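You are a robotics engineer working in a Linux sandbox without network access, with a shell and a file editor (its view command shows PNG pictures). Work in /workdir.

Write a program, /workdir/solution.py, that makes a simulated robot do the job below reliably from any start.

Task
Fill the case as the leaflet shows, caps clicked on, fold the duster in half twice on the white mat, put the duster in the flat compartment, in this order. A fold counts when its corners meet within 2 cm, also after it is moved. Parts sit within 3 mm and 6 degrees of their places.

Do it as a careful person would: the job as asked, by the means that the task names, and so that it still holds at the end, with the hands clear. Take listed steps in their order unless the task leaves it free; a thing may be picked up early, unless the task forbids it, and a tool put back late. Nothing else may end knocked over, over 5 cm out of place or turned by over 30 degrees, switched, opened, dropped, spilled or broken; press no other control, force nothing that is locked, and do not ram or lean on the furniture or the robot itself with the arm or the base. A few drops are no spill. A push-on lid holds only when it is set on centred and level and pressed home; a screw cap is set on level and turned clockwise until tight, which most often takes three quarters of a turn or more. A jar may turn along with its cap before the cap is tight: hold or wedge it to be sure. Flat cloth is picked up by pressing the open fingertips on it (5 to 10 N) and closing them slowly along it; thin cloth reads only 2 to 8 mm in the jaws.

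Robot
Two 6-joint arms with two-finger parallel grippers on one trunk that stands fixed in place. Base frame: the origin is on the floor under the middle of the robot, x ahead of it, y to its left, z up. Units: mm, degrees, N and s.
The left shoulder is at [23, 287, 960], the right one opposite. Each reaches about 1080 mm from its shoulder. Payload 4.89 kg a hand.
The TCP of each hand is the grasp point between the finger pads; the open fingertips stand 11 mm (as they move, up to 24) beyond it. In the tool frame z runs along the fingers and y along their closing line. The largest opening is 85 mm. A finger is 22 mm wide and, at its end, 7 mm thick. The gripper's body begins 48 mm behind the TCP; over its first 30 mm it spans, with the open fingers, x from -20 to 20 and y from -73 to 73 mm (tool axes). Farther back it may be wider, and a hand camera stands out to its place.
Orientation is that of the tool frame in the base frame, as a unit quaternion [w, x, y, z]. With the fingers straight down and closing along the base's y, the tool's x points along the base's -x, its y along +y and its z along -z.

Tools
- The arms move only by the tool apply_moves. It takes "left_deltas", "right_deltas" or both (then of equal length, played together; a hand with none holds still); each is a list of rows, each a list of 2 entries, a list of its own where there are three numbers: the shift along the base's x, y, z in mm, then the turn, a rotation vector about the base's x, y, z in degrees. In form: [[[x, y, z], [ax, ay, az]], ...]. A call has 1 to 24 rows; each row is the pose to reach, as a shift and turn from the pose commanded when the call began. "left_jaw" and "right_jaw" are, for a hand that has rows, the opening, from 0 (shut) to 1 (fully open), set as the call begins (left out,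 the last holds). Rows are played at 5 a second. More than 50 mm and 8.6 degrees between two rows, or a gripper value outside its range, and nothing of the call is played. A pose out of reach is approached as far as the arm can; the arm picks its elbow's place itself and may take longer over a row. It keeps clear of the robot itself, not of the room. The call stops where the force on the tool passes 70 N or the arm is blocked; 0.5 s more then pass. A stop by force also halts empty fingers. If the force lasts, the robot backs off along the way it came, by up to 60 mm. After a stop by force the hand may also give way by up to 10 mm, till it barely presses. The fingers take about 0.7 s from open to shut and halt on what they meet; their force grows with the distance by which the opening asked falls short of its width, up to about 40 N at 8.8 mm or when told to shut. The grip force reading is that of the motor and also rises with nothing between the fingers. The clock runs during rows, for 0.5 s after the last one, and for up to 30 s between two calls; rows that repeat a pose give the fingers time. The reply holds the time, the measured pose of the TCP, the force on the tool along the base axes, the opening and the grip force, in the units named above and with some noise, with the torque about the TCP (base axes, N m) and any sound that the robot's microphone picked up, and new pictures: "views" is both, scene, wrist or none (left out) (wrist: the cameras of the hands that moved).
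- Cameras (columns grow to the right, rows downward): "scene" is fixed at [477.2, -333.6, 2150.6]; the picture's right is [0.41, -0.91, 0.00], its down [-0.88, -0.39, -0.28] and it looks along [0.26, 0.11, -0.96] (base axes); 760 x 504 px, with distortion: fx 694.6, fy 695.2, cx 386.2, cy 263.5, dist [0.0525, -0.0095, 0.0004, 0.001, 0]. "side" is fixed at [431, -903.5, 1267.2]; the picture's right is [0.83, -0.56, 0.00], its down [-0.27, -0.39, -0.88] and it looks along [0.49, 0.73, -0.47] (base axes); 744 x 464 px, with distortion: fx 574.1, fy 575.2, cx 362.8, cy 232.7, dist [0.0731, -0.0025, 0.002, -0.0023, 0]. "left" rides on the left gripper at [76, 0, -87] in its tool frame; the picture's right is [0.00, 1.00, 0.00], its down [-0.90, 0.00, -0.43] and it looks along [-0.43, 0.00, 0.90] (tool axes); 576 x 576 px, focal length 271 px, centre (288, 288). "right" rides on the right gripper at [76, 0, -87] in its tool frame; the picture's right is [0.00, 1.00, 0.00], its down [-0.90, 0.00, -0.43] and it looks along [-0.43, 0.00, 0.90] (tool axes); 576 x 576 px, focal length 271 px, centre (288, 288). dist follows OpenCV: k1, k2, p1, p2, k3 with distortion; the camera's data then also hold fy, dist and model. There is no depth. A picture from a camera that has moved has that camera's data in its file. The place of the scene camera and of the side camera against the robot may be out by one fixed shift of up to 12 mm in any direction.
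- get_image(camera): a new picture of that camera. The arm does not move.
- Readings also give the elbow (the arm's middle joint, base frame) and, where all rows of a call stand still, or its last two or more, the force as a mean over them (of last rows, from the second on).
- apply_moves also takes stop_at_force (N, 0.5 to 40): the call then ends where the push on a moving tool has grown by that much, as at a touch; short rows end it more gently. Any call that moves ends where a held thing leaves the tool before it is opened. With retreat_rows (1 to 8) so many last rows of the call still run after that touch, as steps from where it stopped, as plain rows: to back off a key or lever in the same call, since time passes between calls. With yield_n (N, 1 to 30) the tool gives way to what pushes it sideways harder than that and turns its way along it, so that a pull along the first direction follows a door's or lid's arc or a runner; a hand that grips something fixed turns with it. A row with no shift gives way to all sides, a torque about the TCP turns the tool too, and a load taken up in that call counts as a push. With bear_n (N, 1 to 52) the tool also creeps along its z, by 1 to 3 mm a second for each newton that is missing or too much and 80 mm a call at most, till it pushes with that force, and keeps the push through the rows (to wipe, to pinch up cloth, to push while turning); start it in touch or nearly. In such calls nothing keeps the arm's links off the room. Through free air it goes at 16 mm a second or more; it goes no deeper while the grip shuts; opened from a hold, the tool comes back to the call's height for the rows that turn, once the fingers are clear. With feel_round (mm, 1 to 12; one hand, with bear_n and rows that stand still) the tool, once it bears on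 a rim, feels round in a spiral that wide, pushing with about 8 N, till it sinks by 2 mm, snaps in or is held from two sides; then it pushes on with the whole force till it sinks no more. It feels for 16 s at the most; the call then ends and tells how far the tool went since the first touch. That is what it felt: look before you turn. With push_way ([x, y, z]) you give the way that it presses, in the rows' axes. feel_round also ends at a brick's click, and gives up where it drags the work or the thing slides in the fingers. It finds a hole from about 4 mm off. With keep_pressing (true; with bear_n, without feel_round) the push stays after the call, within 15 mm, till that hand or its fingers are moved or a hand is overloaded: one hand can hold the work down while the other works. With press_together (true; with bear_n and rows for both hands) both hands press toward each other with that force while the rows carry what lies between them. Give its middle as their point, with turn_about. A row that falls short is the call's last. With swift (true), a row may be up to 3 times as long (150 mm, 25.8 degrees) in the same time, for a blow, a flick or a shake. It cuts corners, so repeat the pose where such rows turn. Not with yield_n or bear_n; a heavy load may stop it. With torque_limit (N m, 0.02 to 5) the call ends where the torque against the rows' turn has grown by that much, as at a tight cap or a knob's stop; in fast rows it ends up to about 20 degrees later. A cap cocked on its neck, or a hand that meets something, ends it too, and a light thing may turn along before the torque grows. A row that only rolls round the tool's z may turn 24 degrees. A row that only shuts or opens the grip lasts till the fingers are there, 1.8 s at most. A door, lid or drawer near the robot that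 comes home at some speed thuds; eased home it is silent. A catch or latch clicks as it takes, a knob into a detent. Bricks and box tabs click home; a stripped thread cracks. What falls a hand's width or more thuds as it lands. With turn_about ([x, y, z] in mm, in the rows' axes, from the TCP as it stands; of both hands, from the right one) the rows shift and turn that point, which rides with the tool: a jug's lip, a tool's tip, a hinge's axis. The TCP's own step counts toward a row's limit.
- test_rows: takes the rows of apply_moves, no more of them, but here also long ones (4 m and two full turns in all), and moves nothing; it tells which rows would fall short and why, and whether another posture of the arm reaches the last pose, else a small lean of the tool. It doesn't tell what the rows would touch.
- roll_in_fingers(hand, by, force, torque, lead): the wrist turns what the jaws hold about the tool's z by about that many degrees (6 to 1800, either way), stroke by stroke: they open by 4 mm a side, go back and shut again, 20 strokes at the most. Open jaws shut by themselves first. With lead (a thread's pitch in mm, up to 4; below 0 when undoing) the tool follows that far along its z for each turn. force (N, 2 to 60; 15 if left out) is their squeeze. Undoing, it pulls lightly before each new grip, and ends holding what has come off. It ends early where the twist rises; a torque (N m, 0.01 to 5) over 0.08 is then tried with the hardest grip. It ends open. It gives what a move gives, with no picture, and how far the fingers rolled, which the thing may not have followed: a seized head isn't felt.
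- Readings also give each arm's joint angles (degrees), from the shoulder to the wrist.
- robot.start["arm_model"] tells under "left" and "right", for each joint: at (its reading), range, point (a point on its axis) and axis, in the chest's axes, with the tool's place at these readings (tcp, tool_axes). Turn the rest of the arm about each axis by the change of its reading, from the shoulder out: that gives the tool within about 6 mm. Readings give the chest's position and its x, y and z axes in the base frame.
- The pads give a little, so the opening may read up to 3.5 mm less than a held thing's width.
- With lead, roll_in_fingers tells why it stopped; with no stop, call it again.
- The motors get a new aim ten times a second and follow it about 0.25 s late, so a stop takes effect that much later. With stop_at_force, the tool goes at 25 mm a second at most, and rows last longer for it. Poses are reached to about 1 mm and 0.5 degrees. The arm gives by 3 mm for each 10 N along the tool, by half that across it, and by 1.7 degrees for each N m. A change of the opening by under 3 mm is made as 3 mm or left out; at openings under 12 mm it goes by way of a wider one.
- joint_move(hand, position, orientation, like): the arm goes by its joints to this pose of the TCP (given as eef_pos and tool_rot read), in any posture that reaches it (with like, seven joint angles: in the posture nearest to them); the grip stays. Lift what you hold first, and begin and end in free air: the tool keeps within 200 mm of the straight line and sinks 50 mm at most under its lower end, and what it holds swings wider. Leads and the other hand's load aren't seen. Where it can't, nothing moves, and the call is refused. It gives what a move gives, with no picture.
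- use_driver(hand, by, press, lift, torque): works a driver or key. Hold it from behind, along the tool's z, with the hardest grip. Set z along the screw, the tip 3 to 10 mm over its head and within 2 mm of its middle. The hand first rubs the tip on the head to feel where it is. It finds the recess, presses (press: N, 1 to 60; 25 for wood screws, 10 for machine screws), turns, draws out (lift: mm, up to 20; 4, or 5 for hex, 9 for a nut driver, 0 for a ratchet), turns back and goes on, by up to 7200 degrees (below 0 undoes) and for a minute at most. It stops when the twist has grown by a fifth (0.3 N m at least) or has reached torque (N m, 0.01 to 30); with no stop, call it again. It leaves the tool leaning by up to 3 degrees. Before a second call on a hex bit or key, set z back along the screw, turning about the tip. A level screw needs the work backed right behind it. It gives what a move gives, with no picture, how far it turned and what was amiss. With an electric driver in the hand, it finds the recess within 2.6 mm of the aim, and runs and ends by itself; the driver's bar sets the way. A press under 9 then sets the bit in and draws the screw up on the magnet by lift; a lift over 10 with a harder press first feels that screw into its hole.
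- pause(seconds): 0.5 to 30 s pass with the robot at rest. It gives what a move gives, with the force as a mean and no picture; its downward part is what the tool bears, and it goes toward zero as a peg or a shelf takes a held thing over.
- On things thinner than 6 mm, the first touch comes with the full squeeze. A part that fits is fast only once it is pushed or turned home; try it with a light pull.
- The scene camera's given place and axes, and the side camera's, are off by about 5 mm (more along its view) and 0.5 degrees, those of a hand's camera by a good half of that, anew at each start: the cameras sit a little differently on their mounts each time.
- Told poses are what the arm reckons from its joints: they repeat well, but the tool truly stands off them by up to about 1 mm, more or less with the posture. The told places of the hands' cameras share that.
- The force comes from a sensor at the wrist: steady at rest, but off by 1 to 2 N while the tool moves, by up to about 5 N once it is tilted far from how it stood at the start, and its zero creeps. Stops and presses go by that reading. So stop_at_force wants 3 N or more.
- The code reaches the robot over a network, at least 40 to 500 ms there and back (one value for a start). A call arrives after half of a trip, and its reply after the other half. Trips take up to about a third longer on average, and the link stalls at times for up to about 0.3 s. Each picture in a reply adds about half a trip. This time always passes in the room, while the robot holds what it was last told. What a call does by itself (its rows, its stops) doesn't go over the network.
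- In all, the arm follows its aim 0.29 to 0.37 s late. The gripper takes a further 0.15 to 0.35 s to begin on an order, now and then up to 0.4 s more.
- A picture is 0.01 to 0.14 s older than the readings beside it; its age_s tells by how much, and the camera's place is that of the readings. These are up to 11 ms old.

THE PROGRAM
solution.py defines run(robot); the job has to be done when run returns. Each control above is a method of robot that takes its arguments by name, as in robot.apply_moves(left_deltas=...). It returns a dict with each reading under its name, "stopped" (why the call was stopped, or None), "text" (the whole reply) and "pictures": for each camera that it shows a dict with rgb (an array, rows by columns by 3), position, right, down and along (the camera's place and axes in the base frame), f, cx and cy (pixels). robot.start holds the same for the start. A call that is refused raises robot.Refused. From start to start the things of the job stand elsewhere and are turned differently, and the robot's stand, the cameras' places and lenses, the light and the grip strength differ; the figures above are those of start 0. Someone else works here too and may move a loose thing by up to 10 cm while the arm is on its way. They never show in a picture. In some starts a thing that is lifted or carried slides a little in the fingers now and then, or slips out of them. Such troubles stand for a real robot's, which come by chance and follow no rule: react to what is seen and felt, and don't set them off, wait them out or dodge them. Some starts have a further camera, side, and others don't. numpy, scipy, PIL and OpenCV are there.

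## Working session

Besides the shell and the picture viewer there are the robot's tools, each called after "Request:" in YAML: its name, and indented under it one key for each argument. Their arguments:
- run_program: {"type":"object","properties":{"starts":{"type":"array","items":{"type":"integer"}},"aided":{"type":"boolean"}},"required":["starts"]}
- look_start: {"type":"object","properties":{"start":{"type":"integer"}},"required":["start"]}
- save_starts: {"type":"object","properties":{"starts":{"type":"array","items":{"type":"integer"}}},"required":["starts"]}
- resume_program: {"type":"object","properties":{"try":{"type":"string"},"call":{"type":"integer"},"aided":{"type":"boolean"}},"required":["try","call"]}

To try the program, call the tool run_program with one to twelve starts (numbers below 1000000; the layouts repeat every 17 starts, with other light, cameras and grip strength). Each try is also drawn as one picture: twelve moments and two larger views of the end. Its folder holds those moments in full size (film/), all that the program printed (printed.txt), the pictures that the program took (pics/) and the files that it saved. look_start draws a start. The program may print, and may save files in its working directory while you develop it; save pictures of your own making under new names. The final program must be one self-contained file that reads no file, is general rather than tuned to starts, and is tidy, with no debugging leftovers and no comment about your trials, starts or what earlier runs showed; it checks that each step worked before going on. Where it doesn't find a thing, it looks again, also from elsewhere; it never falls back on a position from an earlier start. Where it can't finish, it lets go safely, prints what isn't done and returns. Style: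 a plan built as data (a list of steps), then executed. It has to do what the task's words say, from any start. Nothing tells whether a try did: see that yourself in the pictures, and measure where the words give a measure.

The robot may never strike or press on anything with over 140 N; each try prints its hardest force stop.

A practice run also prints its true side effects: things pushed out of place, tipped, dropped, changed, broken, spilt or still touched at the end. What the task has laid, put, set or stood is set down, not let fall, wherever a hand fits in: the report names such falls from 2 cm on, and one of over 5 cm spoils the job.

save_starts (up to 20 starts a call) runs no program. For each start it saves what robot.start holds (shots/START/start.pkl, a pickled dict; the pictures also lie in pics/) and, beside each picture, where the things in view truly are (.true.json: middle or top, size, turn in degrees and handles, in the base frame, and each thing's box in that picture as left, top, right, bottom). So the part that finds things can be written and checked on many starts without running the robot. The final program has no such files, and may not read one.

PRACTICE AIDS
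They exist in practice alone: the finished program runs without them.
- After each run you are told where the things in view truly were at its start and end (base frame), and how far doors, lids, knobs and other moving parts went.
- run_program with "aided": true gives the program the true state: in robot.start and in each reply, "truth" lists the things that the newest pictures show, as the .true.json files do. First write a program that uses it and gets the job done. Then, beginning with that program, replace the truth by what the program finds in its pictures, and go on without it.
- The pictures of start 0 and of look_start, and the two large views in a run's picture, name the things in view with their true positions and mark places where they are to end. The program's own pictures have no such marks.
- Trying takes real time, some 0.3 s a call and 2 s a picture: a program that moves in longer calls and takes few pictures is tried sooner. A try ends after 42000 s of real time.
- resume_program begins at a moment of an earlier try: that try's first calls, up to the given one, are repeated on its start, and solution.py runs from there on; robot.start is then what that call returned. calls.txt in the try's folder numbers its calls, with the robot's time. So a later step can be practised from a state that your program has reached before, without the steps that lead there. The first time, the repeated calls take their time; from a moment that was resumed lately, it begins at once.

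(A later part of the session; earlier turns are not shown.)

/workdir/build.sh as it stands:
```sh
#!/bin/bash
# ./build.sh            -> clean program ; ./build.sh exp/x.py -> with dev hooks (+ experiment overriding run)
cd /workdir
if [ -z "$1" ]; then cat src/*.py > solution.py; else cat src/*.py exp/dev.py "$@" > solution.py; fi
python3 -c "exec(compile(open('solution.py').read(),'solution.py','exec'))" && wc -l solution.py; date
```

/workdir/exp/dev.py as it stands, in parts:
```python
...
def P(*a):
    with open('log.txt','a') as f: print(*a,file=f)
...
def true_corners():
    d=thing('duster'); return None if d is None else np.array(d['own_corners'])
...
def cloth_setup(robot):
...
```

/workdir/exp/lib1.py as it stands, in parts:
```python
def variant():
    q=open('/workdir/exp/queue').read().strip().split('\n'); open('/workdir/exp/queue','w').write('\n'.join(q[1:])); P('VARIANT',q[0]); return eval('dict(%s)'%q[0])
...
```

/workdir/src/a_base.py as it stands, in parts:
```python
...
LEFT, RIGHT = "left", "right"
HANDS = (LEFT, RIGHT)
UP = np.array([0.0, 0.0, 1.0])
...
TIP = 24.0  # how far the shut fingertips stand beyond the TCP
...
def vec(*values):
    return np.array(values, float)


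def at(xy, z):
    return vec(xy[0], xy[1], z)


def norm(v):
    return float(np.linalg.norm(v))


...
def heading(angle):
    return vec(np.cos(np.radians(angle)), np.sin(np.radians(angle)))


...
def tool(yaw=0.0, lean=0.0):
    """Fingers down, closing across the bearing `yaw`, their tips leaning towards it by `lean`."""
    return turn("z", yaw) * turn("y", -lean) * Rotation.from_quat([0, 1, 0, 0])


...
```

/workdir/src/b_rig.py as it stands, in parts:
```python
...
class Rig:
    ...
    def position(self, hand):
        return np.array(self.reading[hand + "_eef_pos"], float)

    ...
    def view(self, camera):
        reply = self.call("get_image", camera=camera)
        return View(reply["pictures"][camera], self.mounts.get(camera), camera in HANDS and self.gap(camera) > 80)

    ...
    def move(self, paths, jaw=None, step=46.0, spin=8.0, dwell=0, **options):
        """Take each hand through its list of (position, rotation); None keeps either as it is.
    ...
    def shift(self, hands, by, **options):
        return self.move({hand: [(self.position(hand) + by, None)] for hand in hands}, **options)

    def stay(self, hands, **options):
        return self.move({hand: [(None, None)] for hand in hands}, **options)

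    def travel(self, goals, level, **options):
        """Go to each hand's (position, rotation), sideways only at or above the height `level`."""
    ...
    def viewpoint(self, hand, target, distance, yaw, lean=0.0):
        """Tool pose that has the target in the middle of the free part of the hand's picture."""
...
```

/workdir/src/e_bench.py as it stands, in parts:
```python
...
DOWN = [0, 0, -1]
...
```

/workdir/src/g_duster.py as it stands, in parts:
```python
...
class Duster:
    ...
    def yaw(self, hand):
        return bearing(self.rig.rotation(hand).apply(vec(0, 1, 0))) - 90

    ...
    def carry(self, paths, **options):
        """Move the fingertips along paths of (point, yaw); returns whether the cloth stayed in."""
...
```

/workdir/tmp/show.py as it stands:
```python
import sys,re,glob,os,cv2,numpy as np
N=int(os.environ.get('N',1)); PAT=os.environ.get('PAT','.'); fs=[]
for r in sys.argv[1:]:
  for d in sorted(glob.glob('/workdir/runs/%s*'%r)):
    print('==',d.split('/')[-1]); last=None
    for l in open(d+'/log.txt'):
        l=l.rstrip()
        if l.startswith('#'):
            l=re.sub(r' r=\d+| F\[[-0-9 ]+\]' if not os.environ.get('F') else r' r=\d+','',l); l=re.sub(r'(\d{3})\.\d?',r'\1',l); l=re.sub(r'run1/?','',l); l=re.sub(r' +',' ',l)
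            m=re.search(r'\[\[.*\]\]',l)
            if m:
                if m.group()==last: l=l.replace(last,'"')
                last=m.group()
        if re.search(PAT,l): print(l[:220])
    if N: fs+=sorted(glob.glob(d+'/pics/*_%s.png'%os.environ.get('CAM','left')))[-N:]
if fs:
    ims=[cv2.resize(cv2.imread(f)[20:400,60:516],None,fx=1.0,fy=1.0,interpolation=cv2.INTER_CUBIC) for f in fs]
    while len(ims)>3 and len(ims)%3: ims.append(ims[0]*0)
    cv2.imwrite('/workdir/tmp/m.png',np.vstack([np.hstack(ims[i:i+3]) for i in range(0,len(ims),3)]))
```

View /workdir/tmp/m.png

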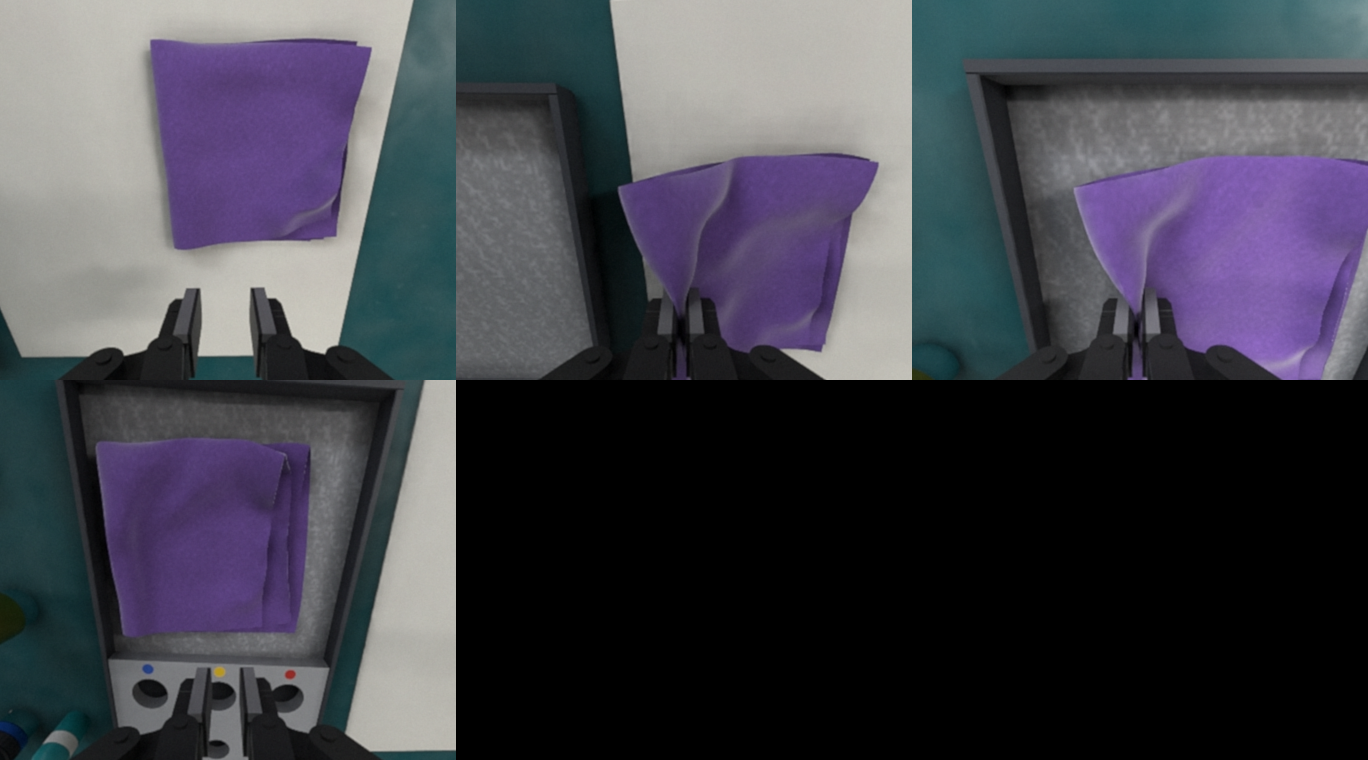

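```bash
cd /workdir
cat > exp/x_rel.py <<'E'
def shape():
    C=true_corners(); return 'sides',[round(norm((C[i]-C[i-1])[:2])) for i in range(4)],'diag',[round(norm((C[i]-C[i+2])[:2])/1.4142) for i in range(2)],'z',C[:,2].tolist()
def run1(robot):
    V=variant(); G=V.get
    rig,b,d=cloth_setup(robot); b.tops={}; DEV['cloth']=2
    way=G('way',-1); span=G('span',245); drop=250; mid=d.mat+(way*113-10,0)
    yaws={h:d.yaw(h)+(0 if way<0 else -s*90) for h,s in ((LEFT,1),(RIGHT,-1))}
    outs={LEFT:heading(90-45*way),RIGHT:heading(-90+45*way)}; S={LEFT:1,RIGHT:-1}
    def pt(h,x,z): return (vec(mid[0]+x,mid[1]+S[h]*span/2,742+z),yaws[h])
    d.carry({h:[pt(h,-way*(drop-5),drop+25)] for h in HANDS},dwell=2)
    d.carry({h:[pt(h,-way*(drop-17),drop),pt(h,-way*G('drag',10),G('low',4)),pt(h,0,G('low',4))] for h in HANDS},step=34)
    P('HELD',*shape())
    if G('mode')=='reverse':
        rig.stay(HANDS,bear_n=4,push_way=DOWN,dwell=1); last=0
        for gap in (14,28,42):
            rig.move({h:[(rig.position(h)+at(outs[h]*(gap-last)/2,0),None)] for h in HANDS},bear_n=4,push_way=DOWN,jaw=gap,dwell=1); last=gap
    else:
        rig.stay(HANDS,jaw=G('open',24),dwell=1)
        if G('sweep'): rig.move({h:[(at(rig.position(h)[:2]+outs[h]*s,742+TIP+G('sz',2)),None) for s in (2,G('sweep'))] for h in HANDS},step=12)
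    rig.shift(HANDS,UP*50,step=30)
    P('LAID',*shape())
    rig.travel({RIGHT:(at(d.mat+(-60,-400),970),tool(0)),LEFT:rig.viewpoint(LEFT,at(d.mat+(20,0),742),340,0)},850); rig.view(LEFT)
E
cat > exp/queue <<'E'
mode='reverse'
mode='sweep',way=1,sweep=45,low=6
mode='sweep',sweep=45
E
./build.sh exp/lib1.py exp/x_rel.py
```

```text
1495 solution.py
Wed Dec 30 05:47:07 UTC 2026
```

Request:
resume_program:
  try: "runs/011_start7"
  call: 29
  aided: true

```text
start 7: the program ran to its end; ended at 81 s after 9 calls; force stops 0; side effects: none; picture: runs/027_start7/film.png
truly, at the start (base frame, mm): eyepiece case middle [709.0, -2.0, 752.0], turned -93.0 degrees; red eyepiece middle [578.0, -431.0, 771.0], turned -46.0 degrees; yellow eyepiece middle [900.0, -232.0, 771.0], turned -87.0 degrees; blue eyepiece middle [811.0, -212.0, 771.0], turned 148.0 degrees; brass extender tube middle [688.0, -175.0, 779.0], turned 11.0 degrees; lens fluid bottle middle [812.0, -154.0, 780.0], turned -113.0 degrees; orange dust blower middle [907.0, -316.0, 791.0], turned 166.0 degrees; white eye cap middle [583.0, -185.0, 747.0], turned 90.0 degrees; white eye cap middle [777.0, -416.0, 747.0], turned -135.0 degrees; white eye cap middle [788.0, -336.0, 747.0], turned -101.0 degrees; green tube cap middle [595.0, -265.0, 747.0], turned 113.0 degrees; teal bottle cap middle [718.0, -356.0, 747.0], turned -63.0 degrees; duster middle [613.0, 290.0, 762.0], its own corners [[596.0, 371.0, 743.0], [623.0, 298.0, 742.0], [664.0, 176.0, 743.0], [575.0, 270.0, 742.0]], 20% lying open; white mat top [690.0, 300.0, 742.0], turned -90.0 degrees; flat compartment top [643.0, 2.0, 745.0], turned -93.0 degrees
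truly, at the end (base frame, mm): eyepiece case middle [709.0, -2.0, 752.0], turned -93.0 degrees; red eyepiece middle [578.0, -431.0, 771.0], turned -46.0 degrees; yellow eyepiece middle [900.0, -232.0, 771.0], turned -87.0 degrees; blue eyepiece middle [811.0, -212.0, 771.0], turned 148.0 degrees; brass extender tube middle [688.0, -175.0, 779.0], turned 11.0 degrees; lens fluid bottle middle [812.0, -154.0, 780.0], turned -113.0 degrees; orange dust blower middle [907.0, -316.0, 791.0], turned 166.0 degrees; white eye cap middle [583.0, -185.0, 747.0], turned 90.0 degrees; white eye cap middle [777.0, -416.0, 747.0], turned -135.0 degrees; white eye cap middle [788.0, -336.0, 747.0], turned -101.0 degrees; green tube cap middle [595.0, -265.0, 747.0], turned 113.0 degrees; teal bottle cap middle [718.0, -356.0, 747.0], turned -63.0 degrees; duster middle [679.0, 291.0, 743.0], its own corners [[809.0, 146.0, 744.0], [551.0, 165.0, 743.0], [550.0, 433.0, 746.0], [819.0, 412.0, 743.0]], 97% lying open; white mat top [690.0, 300.0, 742.0], turned -90.0 degrees; flat compartment top [643.0, 2.0, 745.0], turned -93.0 degrees; eyepiece leaflet middle [1057.0, 16.0, 873.0], turned -91.0 degrees
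```

Request:
resume_program:
  try: "runs/011_start7"
  call: 29
  aided: true

```text
start 7: the program ran to its end; ended at 91 s after 9 calls; force stops 1, the hardest at 84 N; side effects: lens cloth is still touched; picture: runs/028_start7/film.png
truly, at the start (base frame, mm): eyepiece case middle [709.0, -2.0, 752.0], turned -93.0 degrees; red eyepiece middle [578.0, -431.0, 771.0], turned -46.0 degrees; yellow eyepiece middle [900.0, -232.0, 771.0], turned -87.0 degrees; blue eyepiece middle [811.0, -212.0, 771.0], turned 148.0 degrees; brass extender tube middle [688.0, -175.0, 779.0], turned 11.0 degrees; lens fluid bottle middle [812.0, -154.0, 780.0], turned -113.0 degrees; orange dust blower middle [907.0, -316.0, 791.0], turned 166.0 degrees; white eye cap middle [583.0, -185.0, 747.0], turned 90.0 degrees; white eye cap middle [777.0, -416.0, 747.0], turned -135.0 degrees; white eye cap middle [788.0, -336.0, 747.0], turned -101.0 degrees; green tube cap middle [595.0, -265.0, 747.0], turned 113.0 degrees; teal bottle cap middle [718.0, -356.0, 747.0], turned -63.0 degrees; duster middle [613.0, 290.0, 762.0], its own corners [[596.0, 371.0, 743.0], [623.0, 298.0, 742.0], [664.0, 176.0, 743.0], [575.0, 270.0, 742.0]], 20% lying open; white mat top [690.0, 300.0, 742.0], turned -90.0 degrees; flat compartment top [643.0, 2.0, 745.0], turned -93.0 degrees
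truly, at the end (base frame, mm): eyepiece case middle [709.0, -2.0, 752.0], turned -93.0 degrees; red eyepiece middle [578.0, -431.0, 771.0], turned -46.0 degrees; yellow eyepiece middle [900.0, -232.0, 771.0], turned -87.0 degrees; blue eyepiece middle [811.0, -212.0, 771.0], turned 148.0 degrees; brass extender tube middle [688.0, -175.0, 779.0], turned 11.0 degrees; lens fluid bottle middle [812.0, -154.0, 780.0], turned -113.0 degrees; orange dust blower middle [907.0, -316.0, 791.0], turned 166.0 degrees; white eye cap middle [583.0, -185.0, 747.0], turned 90.0 degrees; white eye cap middle [777.0, -416.0, 747.0], turned -135.0 degrees; white eye cap middle [788.0, -336.0, 747.0], turned -101.0 degrees; green tube cap middle [595.0, -265.0, 747.0], turned 113.0 degrees; teal bottle cap middle [718.0, -356.0, 747.0], turned -63.0 degrees; duster middle [683.0, 309.0, 807.0], its own corners [[570.0, 340.0, 749.0], [697.0, 340.0, 779.0], [775.0, 296.0, 970.0], [727.0, 364.0, 743.0]], 22% lying open; white mat top [690.0, 300.0, 742.0], turned -90.0 degrees; flat compartment top [643.0, 2.0, 745.0], turned -93.0 degrees; eyepiece leaflet middle [1057.0, 16.0, 873.0], turned -91.0 degrees
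```

Request:
resume_program:
  try: "runs/011_start7"
  call: 29
  aided: true

```text
start 7: the program ran to its end; ended at 78 s after 7 calls; force stops 0; side effects: none; picture: runs/029_start7/film.png
truly, at the start (base frame, mm): eyepiece case middle [709.0, -2.0, 752.0], turned -93.0 degrees; red eyepiece middle [578.0, -431.0, 771.0], turned -46.0 degrees; yellow eyepiece middle [900.0, -232.0, 771.0], turned -87.0 degrees; blue eyepiece middle [811.0, -212.0, 771.0], turned 148.0 degrees; brass extender tube middle [688.0, -175.0, 779.0], turned 11.0 degrees; lens fluid bottle middle [812.0, -154.0, 780.0], turned -113.0 degrees; orange dust blower middle [907.0, -316.0, 791.0], turned 166.0 degrees; white eye cap middle [583.0, -185.0, 747.0], turned 90.0 degrees; white eye cap middle [777.0, -416.0, 747.0], turned -135.0 degrees; white eye cap middle [788.0, -336.0, 747.0], turned -101.0 degrees; green tube cap middle [595.0, -265.0, 747.0], turned 113.0 degrees; teal bottle cap middle [718.0, -356.0, 747.0], turned -63.0 degrees; duster middle [613.0, 290.0, 762.0], its own corners [[596.0, 371.0, 743.0], [623.0, 298.0, 742.0], [664.0, 176.0, 743.0], [575.0, 270.0, 742.0]], 20% lying open; white mat top [690.0, 300.0, 742.0], turned -90.0 degrees; flat compartment top [643.0, 2.0, 745.0], turned -93.0 degrees
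truly, at the end (base frame, mm): eyepiece case middle [709.0, -2.0, 752.0], turned -93.0 degrees; red eyepiece middle [578.0, -431.0, 771.0], turned -46.0 degrees; yellow eyepiece middle [900.0, -232.0, 771.0], turned -87.0 degrees; blue eyepiece middle [811.0, -212.0, 771.0], turned 148.0 degrees; brass extender tube middle [688.0, -175.0, 779.0], turned 11.0 degrees; lens fluid bottle middle [812.0, -154.0, 780.0], turned -113.0 degrees; orange dust blower middle [907.0, -316.0, 791.0], turned 166.0 degrees; white eye cap middle [583.0, -185.0, 747.0], turned 90.0 degrees; white eye cap middle [777.0, -416.0, 747.0], turned -135.0 degrees; white eye cap middle [788.0, -336.0, 747.0], turned -101.0 degrees; green tube cap middle [595.0, -265.0, 747.0], turned 113.0 degrees; teal bottle cap middle [718.0, -356.0, 747.0], turned -63.0 degrees; duster middle [662.0, 270.0, 743.0], its own corners [[794.0, 124.0, 744.0], [532.0, 149.0, 743.0], [532.0, 411.0, 743.0], [802.0, 395.0, 743.0]], 98% lying open; white mat top [690.0, 300.0, 742.0], turned -90.0 degrees; flat compartment top [643.0, 2.0, 745.0], turned -93.0 degrees; eyepiece leaflet middle [1057.0, 16.0, 873.0], turned -91.0 degrees
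```

```bash
cd /workdir && N=1 python3 tmp/show.py 027 028 029
```

```text
== 027_start7
VARIANT mode='reverse'
#1 t=64 carry l[ 811 422 1041] g1.7/38 r[ 803 171 1038] g1.9/8 [[833,143,790],[811,179,1007],[813,425,1017],[835,406,777]] 0.15 z1027
#2 t=67 carry l[566 422 769 ] g1.7/38 r[566 176 769] g1.9/8 [[809,146,744],[561,174,742],[568,425,744],[821,411,743]] 0.96 z754
HELD sides [265, 250, 251, 253] diag [261, 249] z [744.0, 742.0, 744.0, 743.0]
#3 t=68 l[566 422 767] g1.7/38 r[566 177 767] g1.9/8 [[809,146,744],[560,173,742],[568,425,743],[820,411,743]] 0.96 z753
#4 t=70 l[562 428 767] g13.7/0 r[562 171 767] g13.9/0 [[809,146,744],[554,166,742],[554,431,743],[819,412,743]] 0.97 z751
#5 t=71 l[558 432 766] g27.6/1 r[557 166 766] g28.1/0 [[809,146,744],[552,165,743],[552,432,743],[819,412,743]] 0.97 z750
#6 t=73 l[553 437 765] g42.0/0 r[552 161 765] g42.0/0 [[809,146,744],[552,165,743],[550,434,743],[819,412,743]] 0.97 z751
#7 t=75 l[552 436 815] g42.0/0 r[553 160 814] g42.0/0 [[809,146,744],[551,165,743],[550,433,746],[819,412,743]] 0.97 z752
LAID sides [266, 259, 268, 270] diag [273, 258] z [744.0, 743.0, 746.0, 743.0]
#8 t=80 l[750 300 992] g42.0/0 r[629 -99.6 970] g42.0/0 " 0.97 z752
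#9 t=80 get_image " 0.97 z752
== 028_start7
VARIANT mode='sweep',way=1,sweep=45,low=6
#1 t=68 carry l[ 665 412 1041] g1.9/38 r[ 661 176 1040] g1.7/37 [[680,173,763],[677,186,1010],[664,412,1019],[719,425,785]] 0.08 z1028
#2 t=72 carry l[ 547 407 1040] g1.2/38 r[ 544 193 1044] g1.7/38 [[515,268,778],[541,190,1008],[546,409,1024],[555,402,752]] 0.09 z1027
#3 t=74 carry l[ 552 403 1025] g1.2/38 r[ 548 195 1031] g1.7/38 [[523,259,761],[546,192,994],[551,404,1009],[548,403,743]] 0.08 z1013 stops so far: 1, the hardest at 84 N | STOP 3 (left hand): the force on the tool passe
HELD sides [146, 71, 212, 3] diag [104, 149] z [761.0, 994.0, 1009.0, 743.0]
#4 t=78 l[ 554 398 1020] g24.5/0 r[ 552 199 1025] g23.5/0 [[546,270,749],[534,395,800],[539,415,999],[566,426,743]] 0.18 z999 stops so far: 1, the hardest at 84 N
#5 t=81 l[556 410 873] g24.5/0 r[554 188 873] g23.5/0 [[546,273,751],[514,401,758],[543,428,847],[566,426,742]] 0.25 z851 stops so far: 1, the hardest at 84 N
#6 t=85 l[587 441 770] g24.5/0 r[586 157 768] g23.5/0 [[545,284,748],[547,420,754],[584,458,760],[566,426,742]] 0.24 z773 stops so far: 1, the hardest at 84 N
#7 t=86 l[587 441 820] g24.5/0 r[585 157 818] g23.5/0 [[545,283,748],[545,421,755],[573,465,800],[566,426,743]] 0.24 z800 stops so far: 1, the hardest at 84 N
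LAID sides [145, 138, 52, 40] diag [130, 15] z [748.0, 755.0, 800.0, 743.0]
#8 t=91 l[750 300 992] g24.5/0 r[ 629 -100 970 ] g23.5/0 [[570,340,749],[697,340,779],[775,296,969],[727,364,743]] 0.22 z971 stops so far: 1, the hardest at 84 N
#9 t=91 get_image [[570,340,749],[697,339,779],[775,296,970],[727,364,743]] 0.22 z971
== 029_start7
VARIANT mode='sweep',sweep=45
#1 t=64 carry l[ 811 422 1041] g1.7/38 r[ 803 171 1038] g1.9/8 [[833,143,790],[811,179,1007],[813,425,1017],[835,406,777]] 0.15 z1027
#2 t=67 carry l[567 422 769] g1.7/38 r[566 177 769] g1.9/8 [[809,146,744],[560,174,742],[568,425,744],[821,411,743]] 0.96 z754
HELD sides [265, 251, 251, 253] diag [261, 249] z [744.0, 742.0, 744.0, 743.0]
#3 t=69 l[567 422 769] g23.5/0 r[567 175 770] g24.0/0 [[809,146,744],[555,169,743],[559,431,746],[820,412,743]] 0.96 z755
#4 t=71 l[535 454 768] g23.5/0 r[535 144 767] g24.0/0 [[796,126,744],[533,152,742],[534,413,743],[803,397,743]] 0.99 z750
#5 t=72 l[536 454 818] g23.5/0 r[535 144 817] g24.0/0 [[794,124,744],[532,149,743],[532,411,743],[802,395,743]] 0.98 z752
LAID sides [271, 263, 262, 270] diag [275, 258] z [744.0, 743.0, 743.0, 743.0]
#6 t=78 l[750 299 992] g23.5/0 r[ 630 -100 970] g24.0/0 " 0.98 z752
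#7 t=78 get_image " 0.98 z752
```

View /workdir/tmp/m.png

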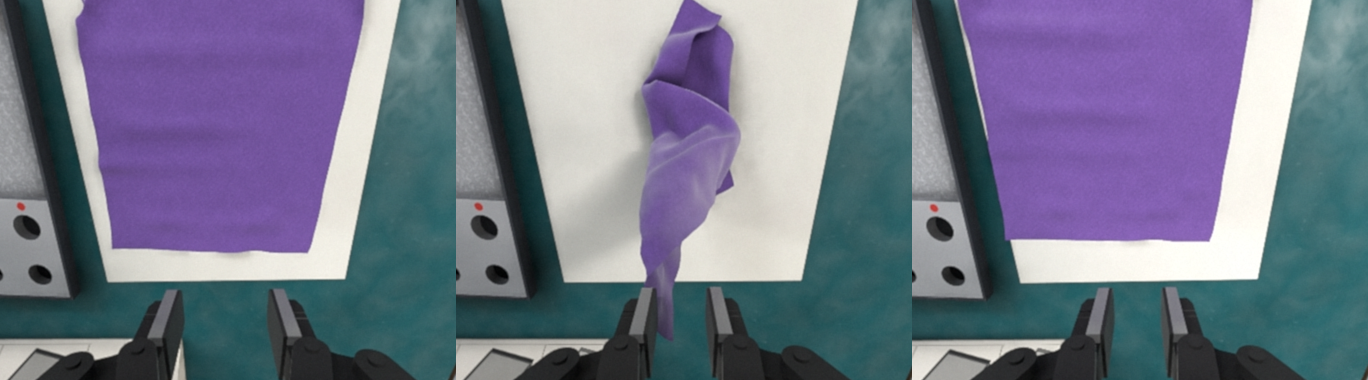

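```bash
cd /workdir && wc -l src/*.py exp/*.py && cat build.sh
```

```text
   121 src/a_base.py
   225 src/b_rig.py
    76 src/c_set.py
   170 src/d_vision.py
   332 src/e_bench.py
   140 src/f_outline.py
   214 src/g_duster.py
    36 src/z_plan.py
    79 exp/dev.py
    17 exp/e1.py
    17 exp/e2.py
    17 exp/e3.py
    14 exp/e4.py
    79 exp/lib0.py
    80 exp/lib1.py
    63 exp/x_case1.py
     9 exp/x_case2.py
    16 exp/x_crease.py
    53 exp/x_fold.py
    54 exp/x_fold1.py
    23 exp/x_mid.py
    18 exp/x_move.py
    38 exp/x_pinch.py
    24 exp/x_reach.py
    22 exp/x_rel.py
     6 exp/x_scoop.py
     4 exp/x_spread.py
    18 exp/x_tent.py
  1965 total
#!/bin/bash
# ./build.sh            -> clean program ; ./build.sh exp/x.py -> with dev hooks (+ experiment overriding run)
cd /workdir
if [ -z "$1" ]; then cat src/*.py > solution.py; else cat src/*.py exp/dev.py "$@" > solution.py; fi
python3 -c "exec(compile(open('solution.py').read(),'solution.py','exec'))" && wc -l solution.py; date
```

```bash
cd /workdir && cat src/a_base.py src/b_rig.py
```

```text
"""Fill the eyepiece case, click the caps on, fold the duster twice and put it away."""
import itertools
from dataclasses import dataclass

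import cv2
import numpy as np
from scipy.optimize import least_squares
from scipy.spatial.transform import Rotation

LEFT, RIGHT = "left", "right"
HANDS = (LEFT, RIGHT)
UP = np.array([0.0, 0.0, 1.0])
JAW_MAX = 85.0
CAMERA = np.array([76.0, 0.0, -87.0])  # hand camera in the tool frame
TIP = 24.0  # how far the shut fingertips stand beyond the TCP


class Trouble(Exception):
    """A step cannot be finished."""


# ---------------------------------------------------------------- geometry

def vec(*values):
    return np.array(values, float)


def at(xy, z):
    return vec(xy[0], xy[1], z)


def norm(v):
    return float(np.linalg.norm(v))


def unit(v):
    return np.asarray(v, float) / max(norm(v), 1e-9)


def heading(angle):
    return vec(np.cos(np.radians(angle)), np.sin(np.radians(angle)))


def bearing(v):
    return float(np.degrees(np.arctan2(v[1], v[0])))


def wrap(angle, period=360.0):
    return (angle + period / 2) % period - period / 2


def ramp(x, zero, one):
    return np.clip((x - zero) / (one - zero), 0, 1)


def cross2(a, b):
    return a[..., 0] * b[..., 1] - a[..., 1] * b[..., 0]


def turn(axis, angle):
    return Rotation.from_euler(axis, angle, degrees=True)


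def tool(yaw=0.0, lean=0.0):
    """Fingers down, closing across the bearing `yaw`, their tips leaning towards it by `lean`."""
    return turn("z", yaw) * turn("y", -lean) * Rotation.from_quat([0, 1, 0, 0])


# ---------------------------------------------------------------- arm

class Arm:
    """Reach of one arm, from the robot's own arm model."""

    def __init__(self, model, chest):
        points = np.array(model["point"], float)
        axes = np.array(model["axis"], float)
        tcp = np.array(model["tcp"], float)
        along = np.array(model["tool_axes"], float)[2]
        flat = lambda v: v - axes[1] * (v @ axes[1])
        self.base = points[0] + chest
        self.upper = norm(flat(points[3] - points[1]))
        self.fore = norm(flat(points[4] - points[3]))
        self.hand = float((tcp - points[5]) @ along)
        wrist = tcp - self.hand * along
        self.knuckle = norm(wrist - points[5])
        self.offset = float((wrist - points[0]) @ axes[1])

    def plane(self, position, rotation):
        """Bearing of the arm's plane and the distance from the shoulder to the forearm's end."""
        along = rotation.apply(UP)
        wrist = position - self.hand * along - self.base
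        radius = max(norm(wrist[:2]), abs(self.offset) + 1)
        azimuth = bearing(wrist) - np.degrees(np.arcsin(self.offset / radius))
        normal = at(heading(azimuth + 90), 0)
        end = wrist - self.offset * normal - self.knuckle * unit(np.cross(along, normal))
        return azimuth, norm(end)

    def slack(self, position, rotation):
        """Millimetres that the arm has to spare at this pose, before it is stretched out or meets its shoulder."""
        wrist = position - self.hand * rotation.apply(UP) - self.base
        return min(self.upper + self.fore - self.plane(position, rotation)[1],
                   norm(wrist[:2]) - 280 + 0.8 * max(wrist[2] - 72, 0))

    def radial(self, position):
        return bearing(np.asarray(position)[:2] - self.base[:2])

    def eased(self, position, rotation, slack=18.0):
        """The rotation, leaned outwards or inwards no more than it takes to reach the position."""
        axis = at(heading(self.radial(position) - 90), 0)
        outwards = 1 if norm(position[:2] - self.base[:2]) > 500 else -1
        for lean in outwards * np.arange(0, 62, 2):
            leaned = Rotation.from_rotvec(axis * lean, degrees=True) * rotation
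            if self.slack(position, leaned) >= slack:
                break
        return leaned

    def twist(self, position, rotation):
        """Turn of the last wrist joint, 0 with the camera towards the shoulder."""
        normal = at(heading(self.plane(position, rotation)[0] + 90), 0)
        local = rotation.inv().apply(normal)
        return float(np.degrees(np.arctan2(-local[0], local[1])))


# ---------------------------------------------------------------- cameras

class View:
    """One picture with the camera's place and lens."""

    def __init__(self, picture, mount=None, jaws_open=False):
        self.rgb = np.ascontiguousarray(picture["rgb"])
        self.free = np.ones(self.rgb.shape[:2], np.uint8)  # where the picture shows the room
        if mount is not None:
            self.free[318:] = 0
            self.free[318:440, 212:364] = jaws_open
        self.told_position = np.array(picture["position"], float)
        told = np.column_stack([picture[k] for k in ("right", "down", "along")])
        self.told_axes = Rotation.from_matrix(told).as_matrix()
        self.focal = vec(picture["f"], picture.get("fy", picture["f"]))
        self.centre = vec(picture["cx"], picture["cy"]) - 0.5
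        self.dist = np.array(picture.get("dist", np.zeros(5)), float)
        self.correct(np.zeros(6) if mount is None else mount)

    def correct(self, mount):
        """Apply a shift (mm) and a turn (degrees) of the camera, both in its own axes."""
        self.position = self.told_position + self.told_axes @ mount[:3]
        self.axes = self.told_axes @ Rotation.from_rotvec(mount[3:], degrees=True).as_matrix()

    def project(self, points):
        local = (np.asarray(points, float) - self.position) @ self.axes
        depth = np.maximum(local[..., 2], 1.0)
        x, y = np.clip(local[..., 0] / depth, -2, 2), np.clip(local[..., 1] / depth, -2, 2)
        k1, k2, p1, p2, k3 = self.dist
        r2 = x * x + y * y
        gain = 1 + r2 * (k1 + r2 * (k2 + r2 * k3))
        bent = np.stack([x * gain + 2 * p1 * x * y + p2 * (r2 + 2 * x * x),
                         y * gain + 2 * p2 * x * y + p1 * (r2 + 2 * y * y)], -1)
        return bent * self.focal + self.centre

    def on_plane(self, pixels, z):
        """Where the rays through the pixels meet the height z."""
        pixels = np.asarray(pixels, float)
        scaled = ((pixels - self.centre) / self.focal).reshape(-1, 1, 2)
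        ideal = cv2.undistortPoints(scaled, np.eye(3), self.dist).reshape(pixels.shape)
        rays = np.concatenate([ideal, np.ones_like(ideal[..., :1])], -1) @ self.axes.T
        return self.position + rays * ((z - self.position[2]) / rays[..., 2])[..., None]

    def sees(self, pixels):
        """Whether pixels lie in the picture and are not known to be hidden."""
        inside = ((pixels >= 2) & (pixels < vec(*self.free.shape[::-1]) - 3)).all(-1)
        return inside & (self.sample(pixels, self.free) > 0)

    def hide(self, points):
        """Take what lies behind a solid, given by points round it, for unseen."""
        cv2.fillConvexPoly(self.free, cv2.convexHull(self.project(points).round().astype(np.int32)), 0)

    def sample(self, pixels, image=None):
        image = self.rgb if image is None else image
        grid = np.asarray(pixels, np.float32)
        flat = grid.reshape(-1, grid.shape[-2] if grid.ndim > 1 else 1, 2)
        values = cv2.remap(image, flat, None, cv2.INTER_LINEAR, borderMode=cv2.BORDER_REPLICATE)
        return values.reshape(grid.shape[:-1] + image.shape[2:])


class Plan:
    """A picture redrawn as a ground plan at one height; columns run along x, rows along y."""

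    def __init__(self, view, middle, half, z, scale=1.0):
        self.view, self.scale = view, scale
        self.origin = np.asarray(middle[:2], float) - half
        xs, ys = (np.arange(0, 2 * h, scale) for h in np.broadcast_to(half, 2))
        x, y = np.meshgrid(xs + self.origin[0], ys + self.origin[1])
        self.pixels = view.project(np.stack([x, y, np.full_like(x, z)], -1))
        self.seen = view.sees(self.pixels)

    def of(self, image):
        """An image that is aligned with the picture, redrawn; zero where the picture shows nothing."""
        values = self.view.sample(self.pixels, image.astype(np.float32))
        values[~self.seen] = 0
        return values

    @property
    def rgb(self):
        return self.of(self.view.rgb)

    def ring_mean(self, image, inner, outer):
        """For each cell, the mean of the redrawn image over a ring (mm) round it."""
        reach = np.arange(-np.ceil(outer / self.scale), np.ceil(outer / self.scale) + 1) * self.scale
        radius = np.hypot(*np.meshgrid(reach, reach))
        soft = self.scale / 2
        kernel = ramp(radius, outer + soft, outer - soft) * (ramp(radius, inner - soft, inner + soft) if inner else 1)
        return cv2.filter2D(self.of(image), -1, kernel / kernel.sum(), borderType=cv2.BORDER_CONSTANT)

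    def peaks(self, score, least, apart, count):
        """(score, place) of the best cells, at least `apart` mm from each other."""
        score, found = score.astype(np.float32), []
        while len(found) < count:
            _, best, _, cell = cv2.minMaxLoc(score)
            if best < least:
                break
            found.append((best, self.place(cell)))
            cv2.circle(score, cell, int(apart / self.scale), 0, -1)
        return found

    def place(self, cells):
        return self.origin + np.asarray(cells, float) * self.scale

    def places(self):
        return self.place(np.stack(np.indices(self.seen.shape)[::-1], -1))

    def cell(self, places):
        return (np.asarray(places, float)[..., :2] - self.origin) / self.scale


# ---------------------------------------------------------------- motion

class Rig:
    """The robot's controls, with absolute poses and the latest readings."""

    def __init__(self, robot):
        self.robot = robot
        self.reading = robot.start
        chest = np.array(robot.start["chest position"], float)
        self.arms = {hand: Arm(robot.start["arm_model"][hand], chest) for hand in HANDS}
        self.mounts = {hand: np.zeros(6) for hand in HANDS}
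        self.snaps = 0

    def position(self, hand):
        return np.array(self.reading[hand + "_eef_pos"], float)

    def rotation(self, hand):
        w, x, y, z = self.reading[hand + "_tool_rot"]
        return Rotation.from_quat([x, y, z, w])

    def force(self, hand):
        return np.array(self.reading[hand + "_contact_force"], float)

    def gap(self, hand):
        return float(self.reading[hand + "_finger_gap"])

    def call(self, control, **arguments):
        reply = getattr(self.robot, control)(**arguments)
        if LEFT + "_eef_pos" in reply:
            self.reading = reply
        self.snaps += any(sound in str(reply.get("heard")) for sound in ("snap", "click"))
        return reply

    def view(self, camera):
        reply = self.call("get_image", camera=camera)
        return View(reply["pictures"][camera], self.mounts.get(camera), camera in HANDS and self.gap(camera) > 80)

    def turning(self, hand, start, end):
        """Rotation along a leg as a function of its fraction, never through the wrist's stop."""
        first, last = (self.arms[hand].twist(*pose) for pose in (start, end))
        roll = first - last if abs(first - last) > 130 else 0.0
        rest = (end[1] * turn("z", -roll) * start[1].inv()).as_rotvec()
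        angle = abs(roll) + np.degrees(norm(rest))
        return angle, lambda f: Rotation.from_rotvec(rest * f) * start[1] * turn("z", roll * f)

    def move(self, paths, jaw=None, step=46.0, spin=8.0, dwell=0, **options):
        """Take each hand through its list of (position, rotation); None keeps either as it is.

        Returns why the robot stopped early, or None.
        """
        rows = {hand: [] for hand in paths}
        now = {hand: (self.position(hand), self.rotation(hand)) for hand in paths}
        for leg in zip(*paths.values()):
            ends = {hand: (now[hand][0] if p is None else np.asarray(p, float),
                           now[hand][1] if r is None else r) for hand, (p, r) in zip(paths, leg)}
            turns = {hand: self.turning(hand, now[hand], ends[hand]) for hand in paths}
            count = max(max(norm(ends[h][0] - now[h][0]) / step, turns[h][0] / spin) for h in paths)
            count = max(1, int(np.ceil(count - 1e-6)))
            for hand in paths:
                shift = ends[hand][0] - now[hand][0]
                rows[hand] += [(now[hand][0] + shift * i / count, turns[hand][1](i / count))
                               for i in range(1, count + 1)]
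            now = ends
        for poses in rows.values():
            poses += poses[-1:] * dwell
        total = len(next(iter(rows.values())))
        size = int(np.ceil(total / np.ceil(total / 24)))
        origins = {hand: (self.position(hand), self.rotation(hand)) for hand in paths}
        for first in range(0, total, size):
            arguments = dict(options)
            for hand, poses in rows.items():
                p0, r0 = poses[first - 1] if first else origins[hand]
                arguments[hand + "_deltas"] = [
                    [(p - p0).tolist(), (r * r0.inv()).as_rotvec(degrees=True).tolist()]
                    for p, r in poses[first:first + size]]
                opening = jaw.get(hand) if isinstance(jaw, dict) else jaw
                if opening is not None:
                    arguments[hand + "_jaw"] = float(np.clip(opening / JAW_MAX, 0, 1))
            stopped = self.call("apply_moves", **arguments)["stopped"]
            if stopped:
                return stopped
        return None

    def go(self, hand, position=None, rotation=None, **options):
        return self.move({hand: [(position, rotation)]}, **options)

    def shift(self, hands, by, **options):
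        return self.move({hand: [(self.position(hand) + by, None)] for hand in hands}, **options)

    def stay(self, hands, **options):
        return self.move({hand: [(None, None)] for hand in hands}, **options)

    def travel(self, goals, level, **options):
        """Go to each hand's (position, rotation), sideways only at or above the height `level`."""
        paths = {}
        for hand, (position, rotation) in goals.items():
            arm, here, held = self.arms[hand], self.position(hand), self.rotation(hand)
            rise, above = at(here, max(here[2], level)), at(position, max(position[2], level))
            paths[hand] = [(rise, arm.eased(rise, held, 8)), (above, arm.eased(above, rotation, 8)),
                           (position, rotation)]
        stands = {hand: [self.position(hand)] + [p for p, _ in path] for hand, path in paths.items()}
        legs = [i for i in range(3) if i == 1 or any(norm(s[i + 1] - s[i]) > 1 for s in stands.values())]
        return self.move({hand: [path[i] for i in legs] for hand, path in paths.items()}, **options)

    def viewpoint(self, hand, target, distance, yaw, lean=0.0):
        """Tool pose that has the target in the middle of the free part of the hand's picture."""
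        ray = turn("y", -6).apply(UP)
        for extra in range(0, 45, 3):
            rotation = tool(yaw, lean + extra)
            position = target - rotation.apply(CAMERA + ray * distance)
            if self.arms[hand].slack(position, rotation) > 15:
                break
        return position, rotation
```

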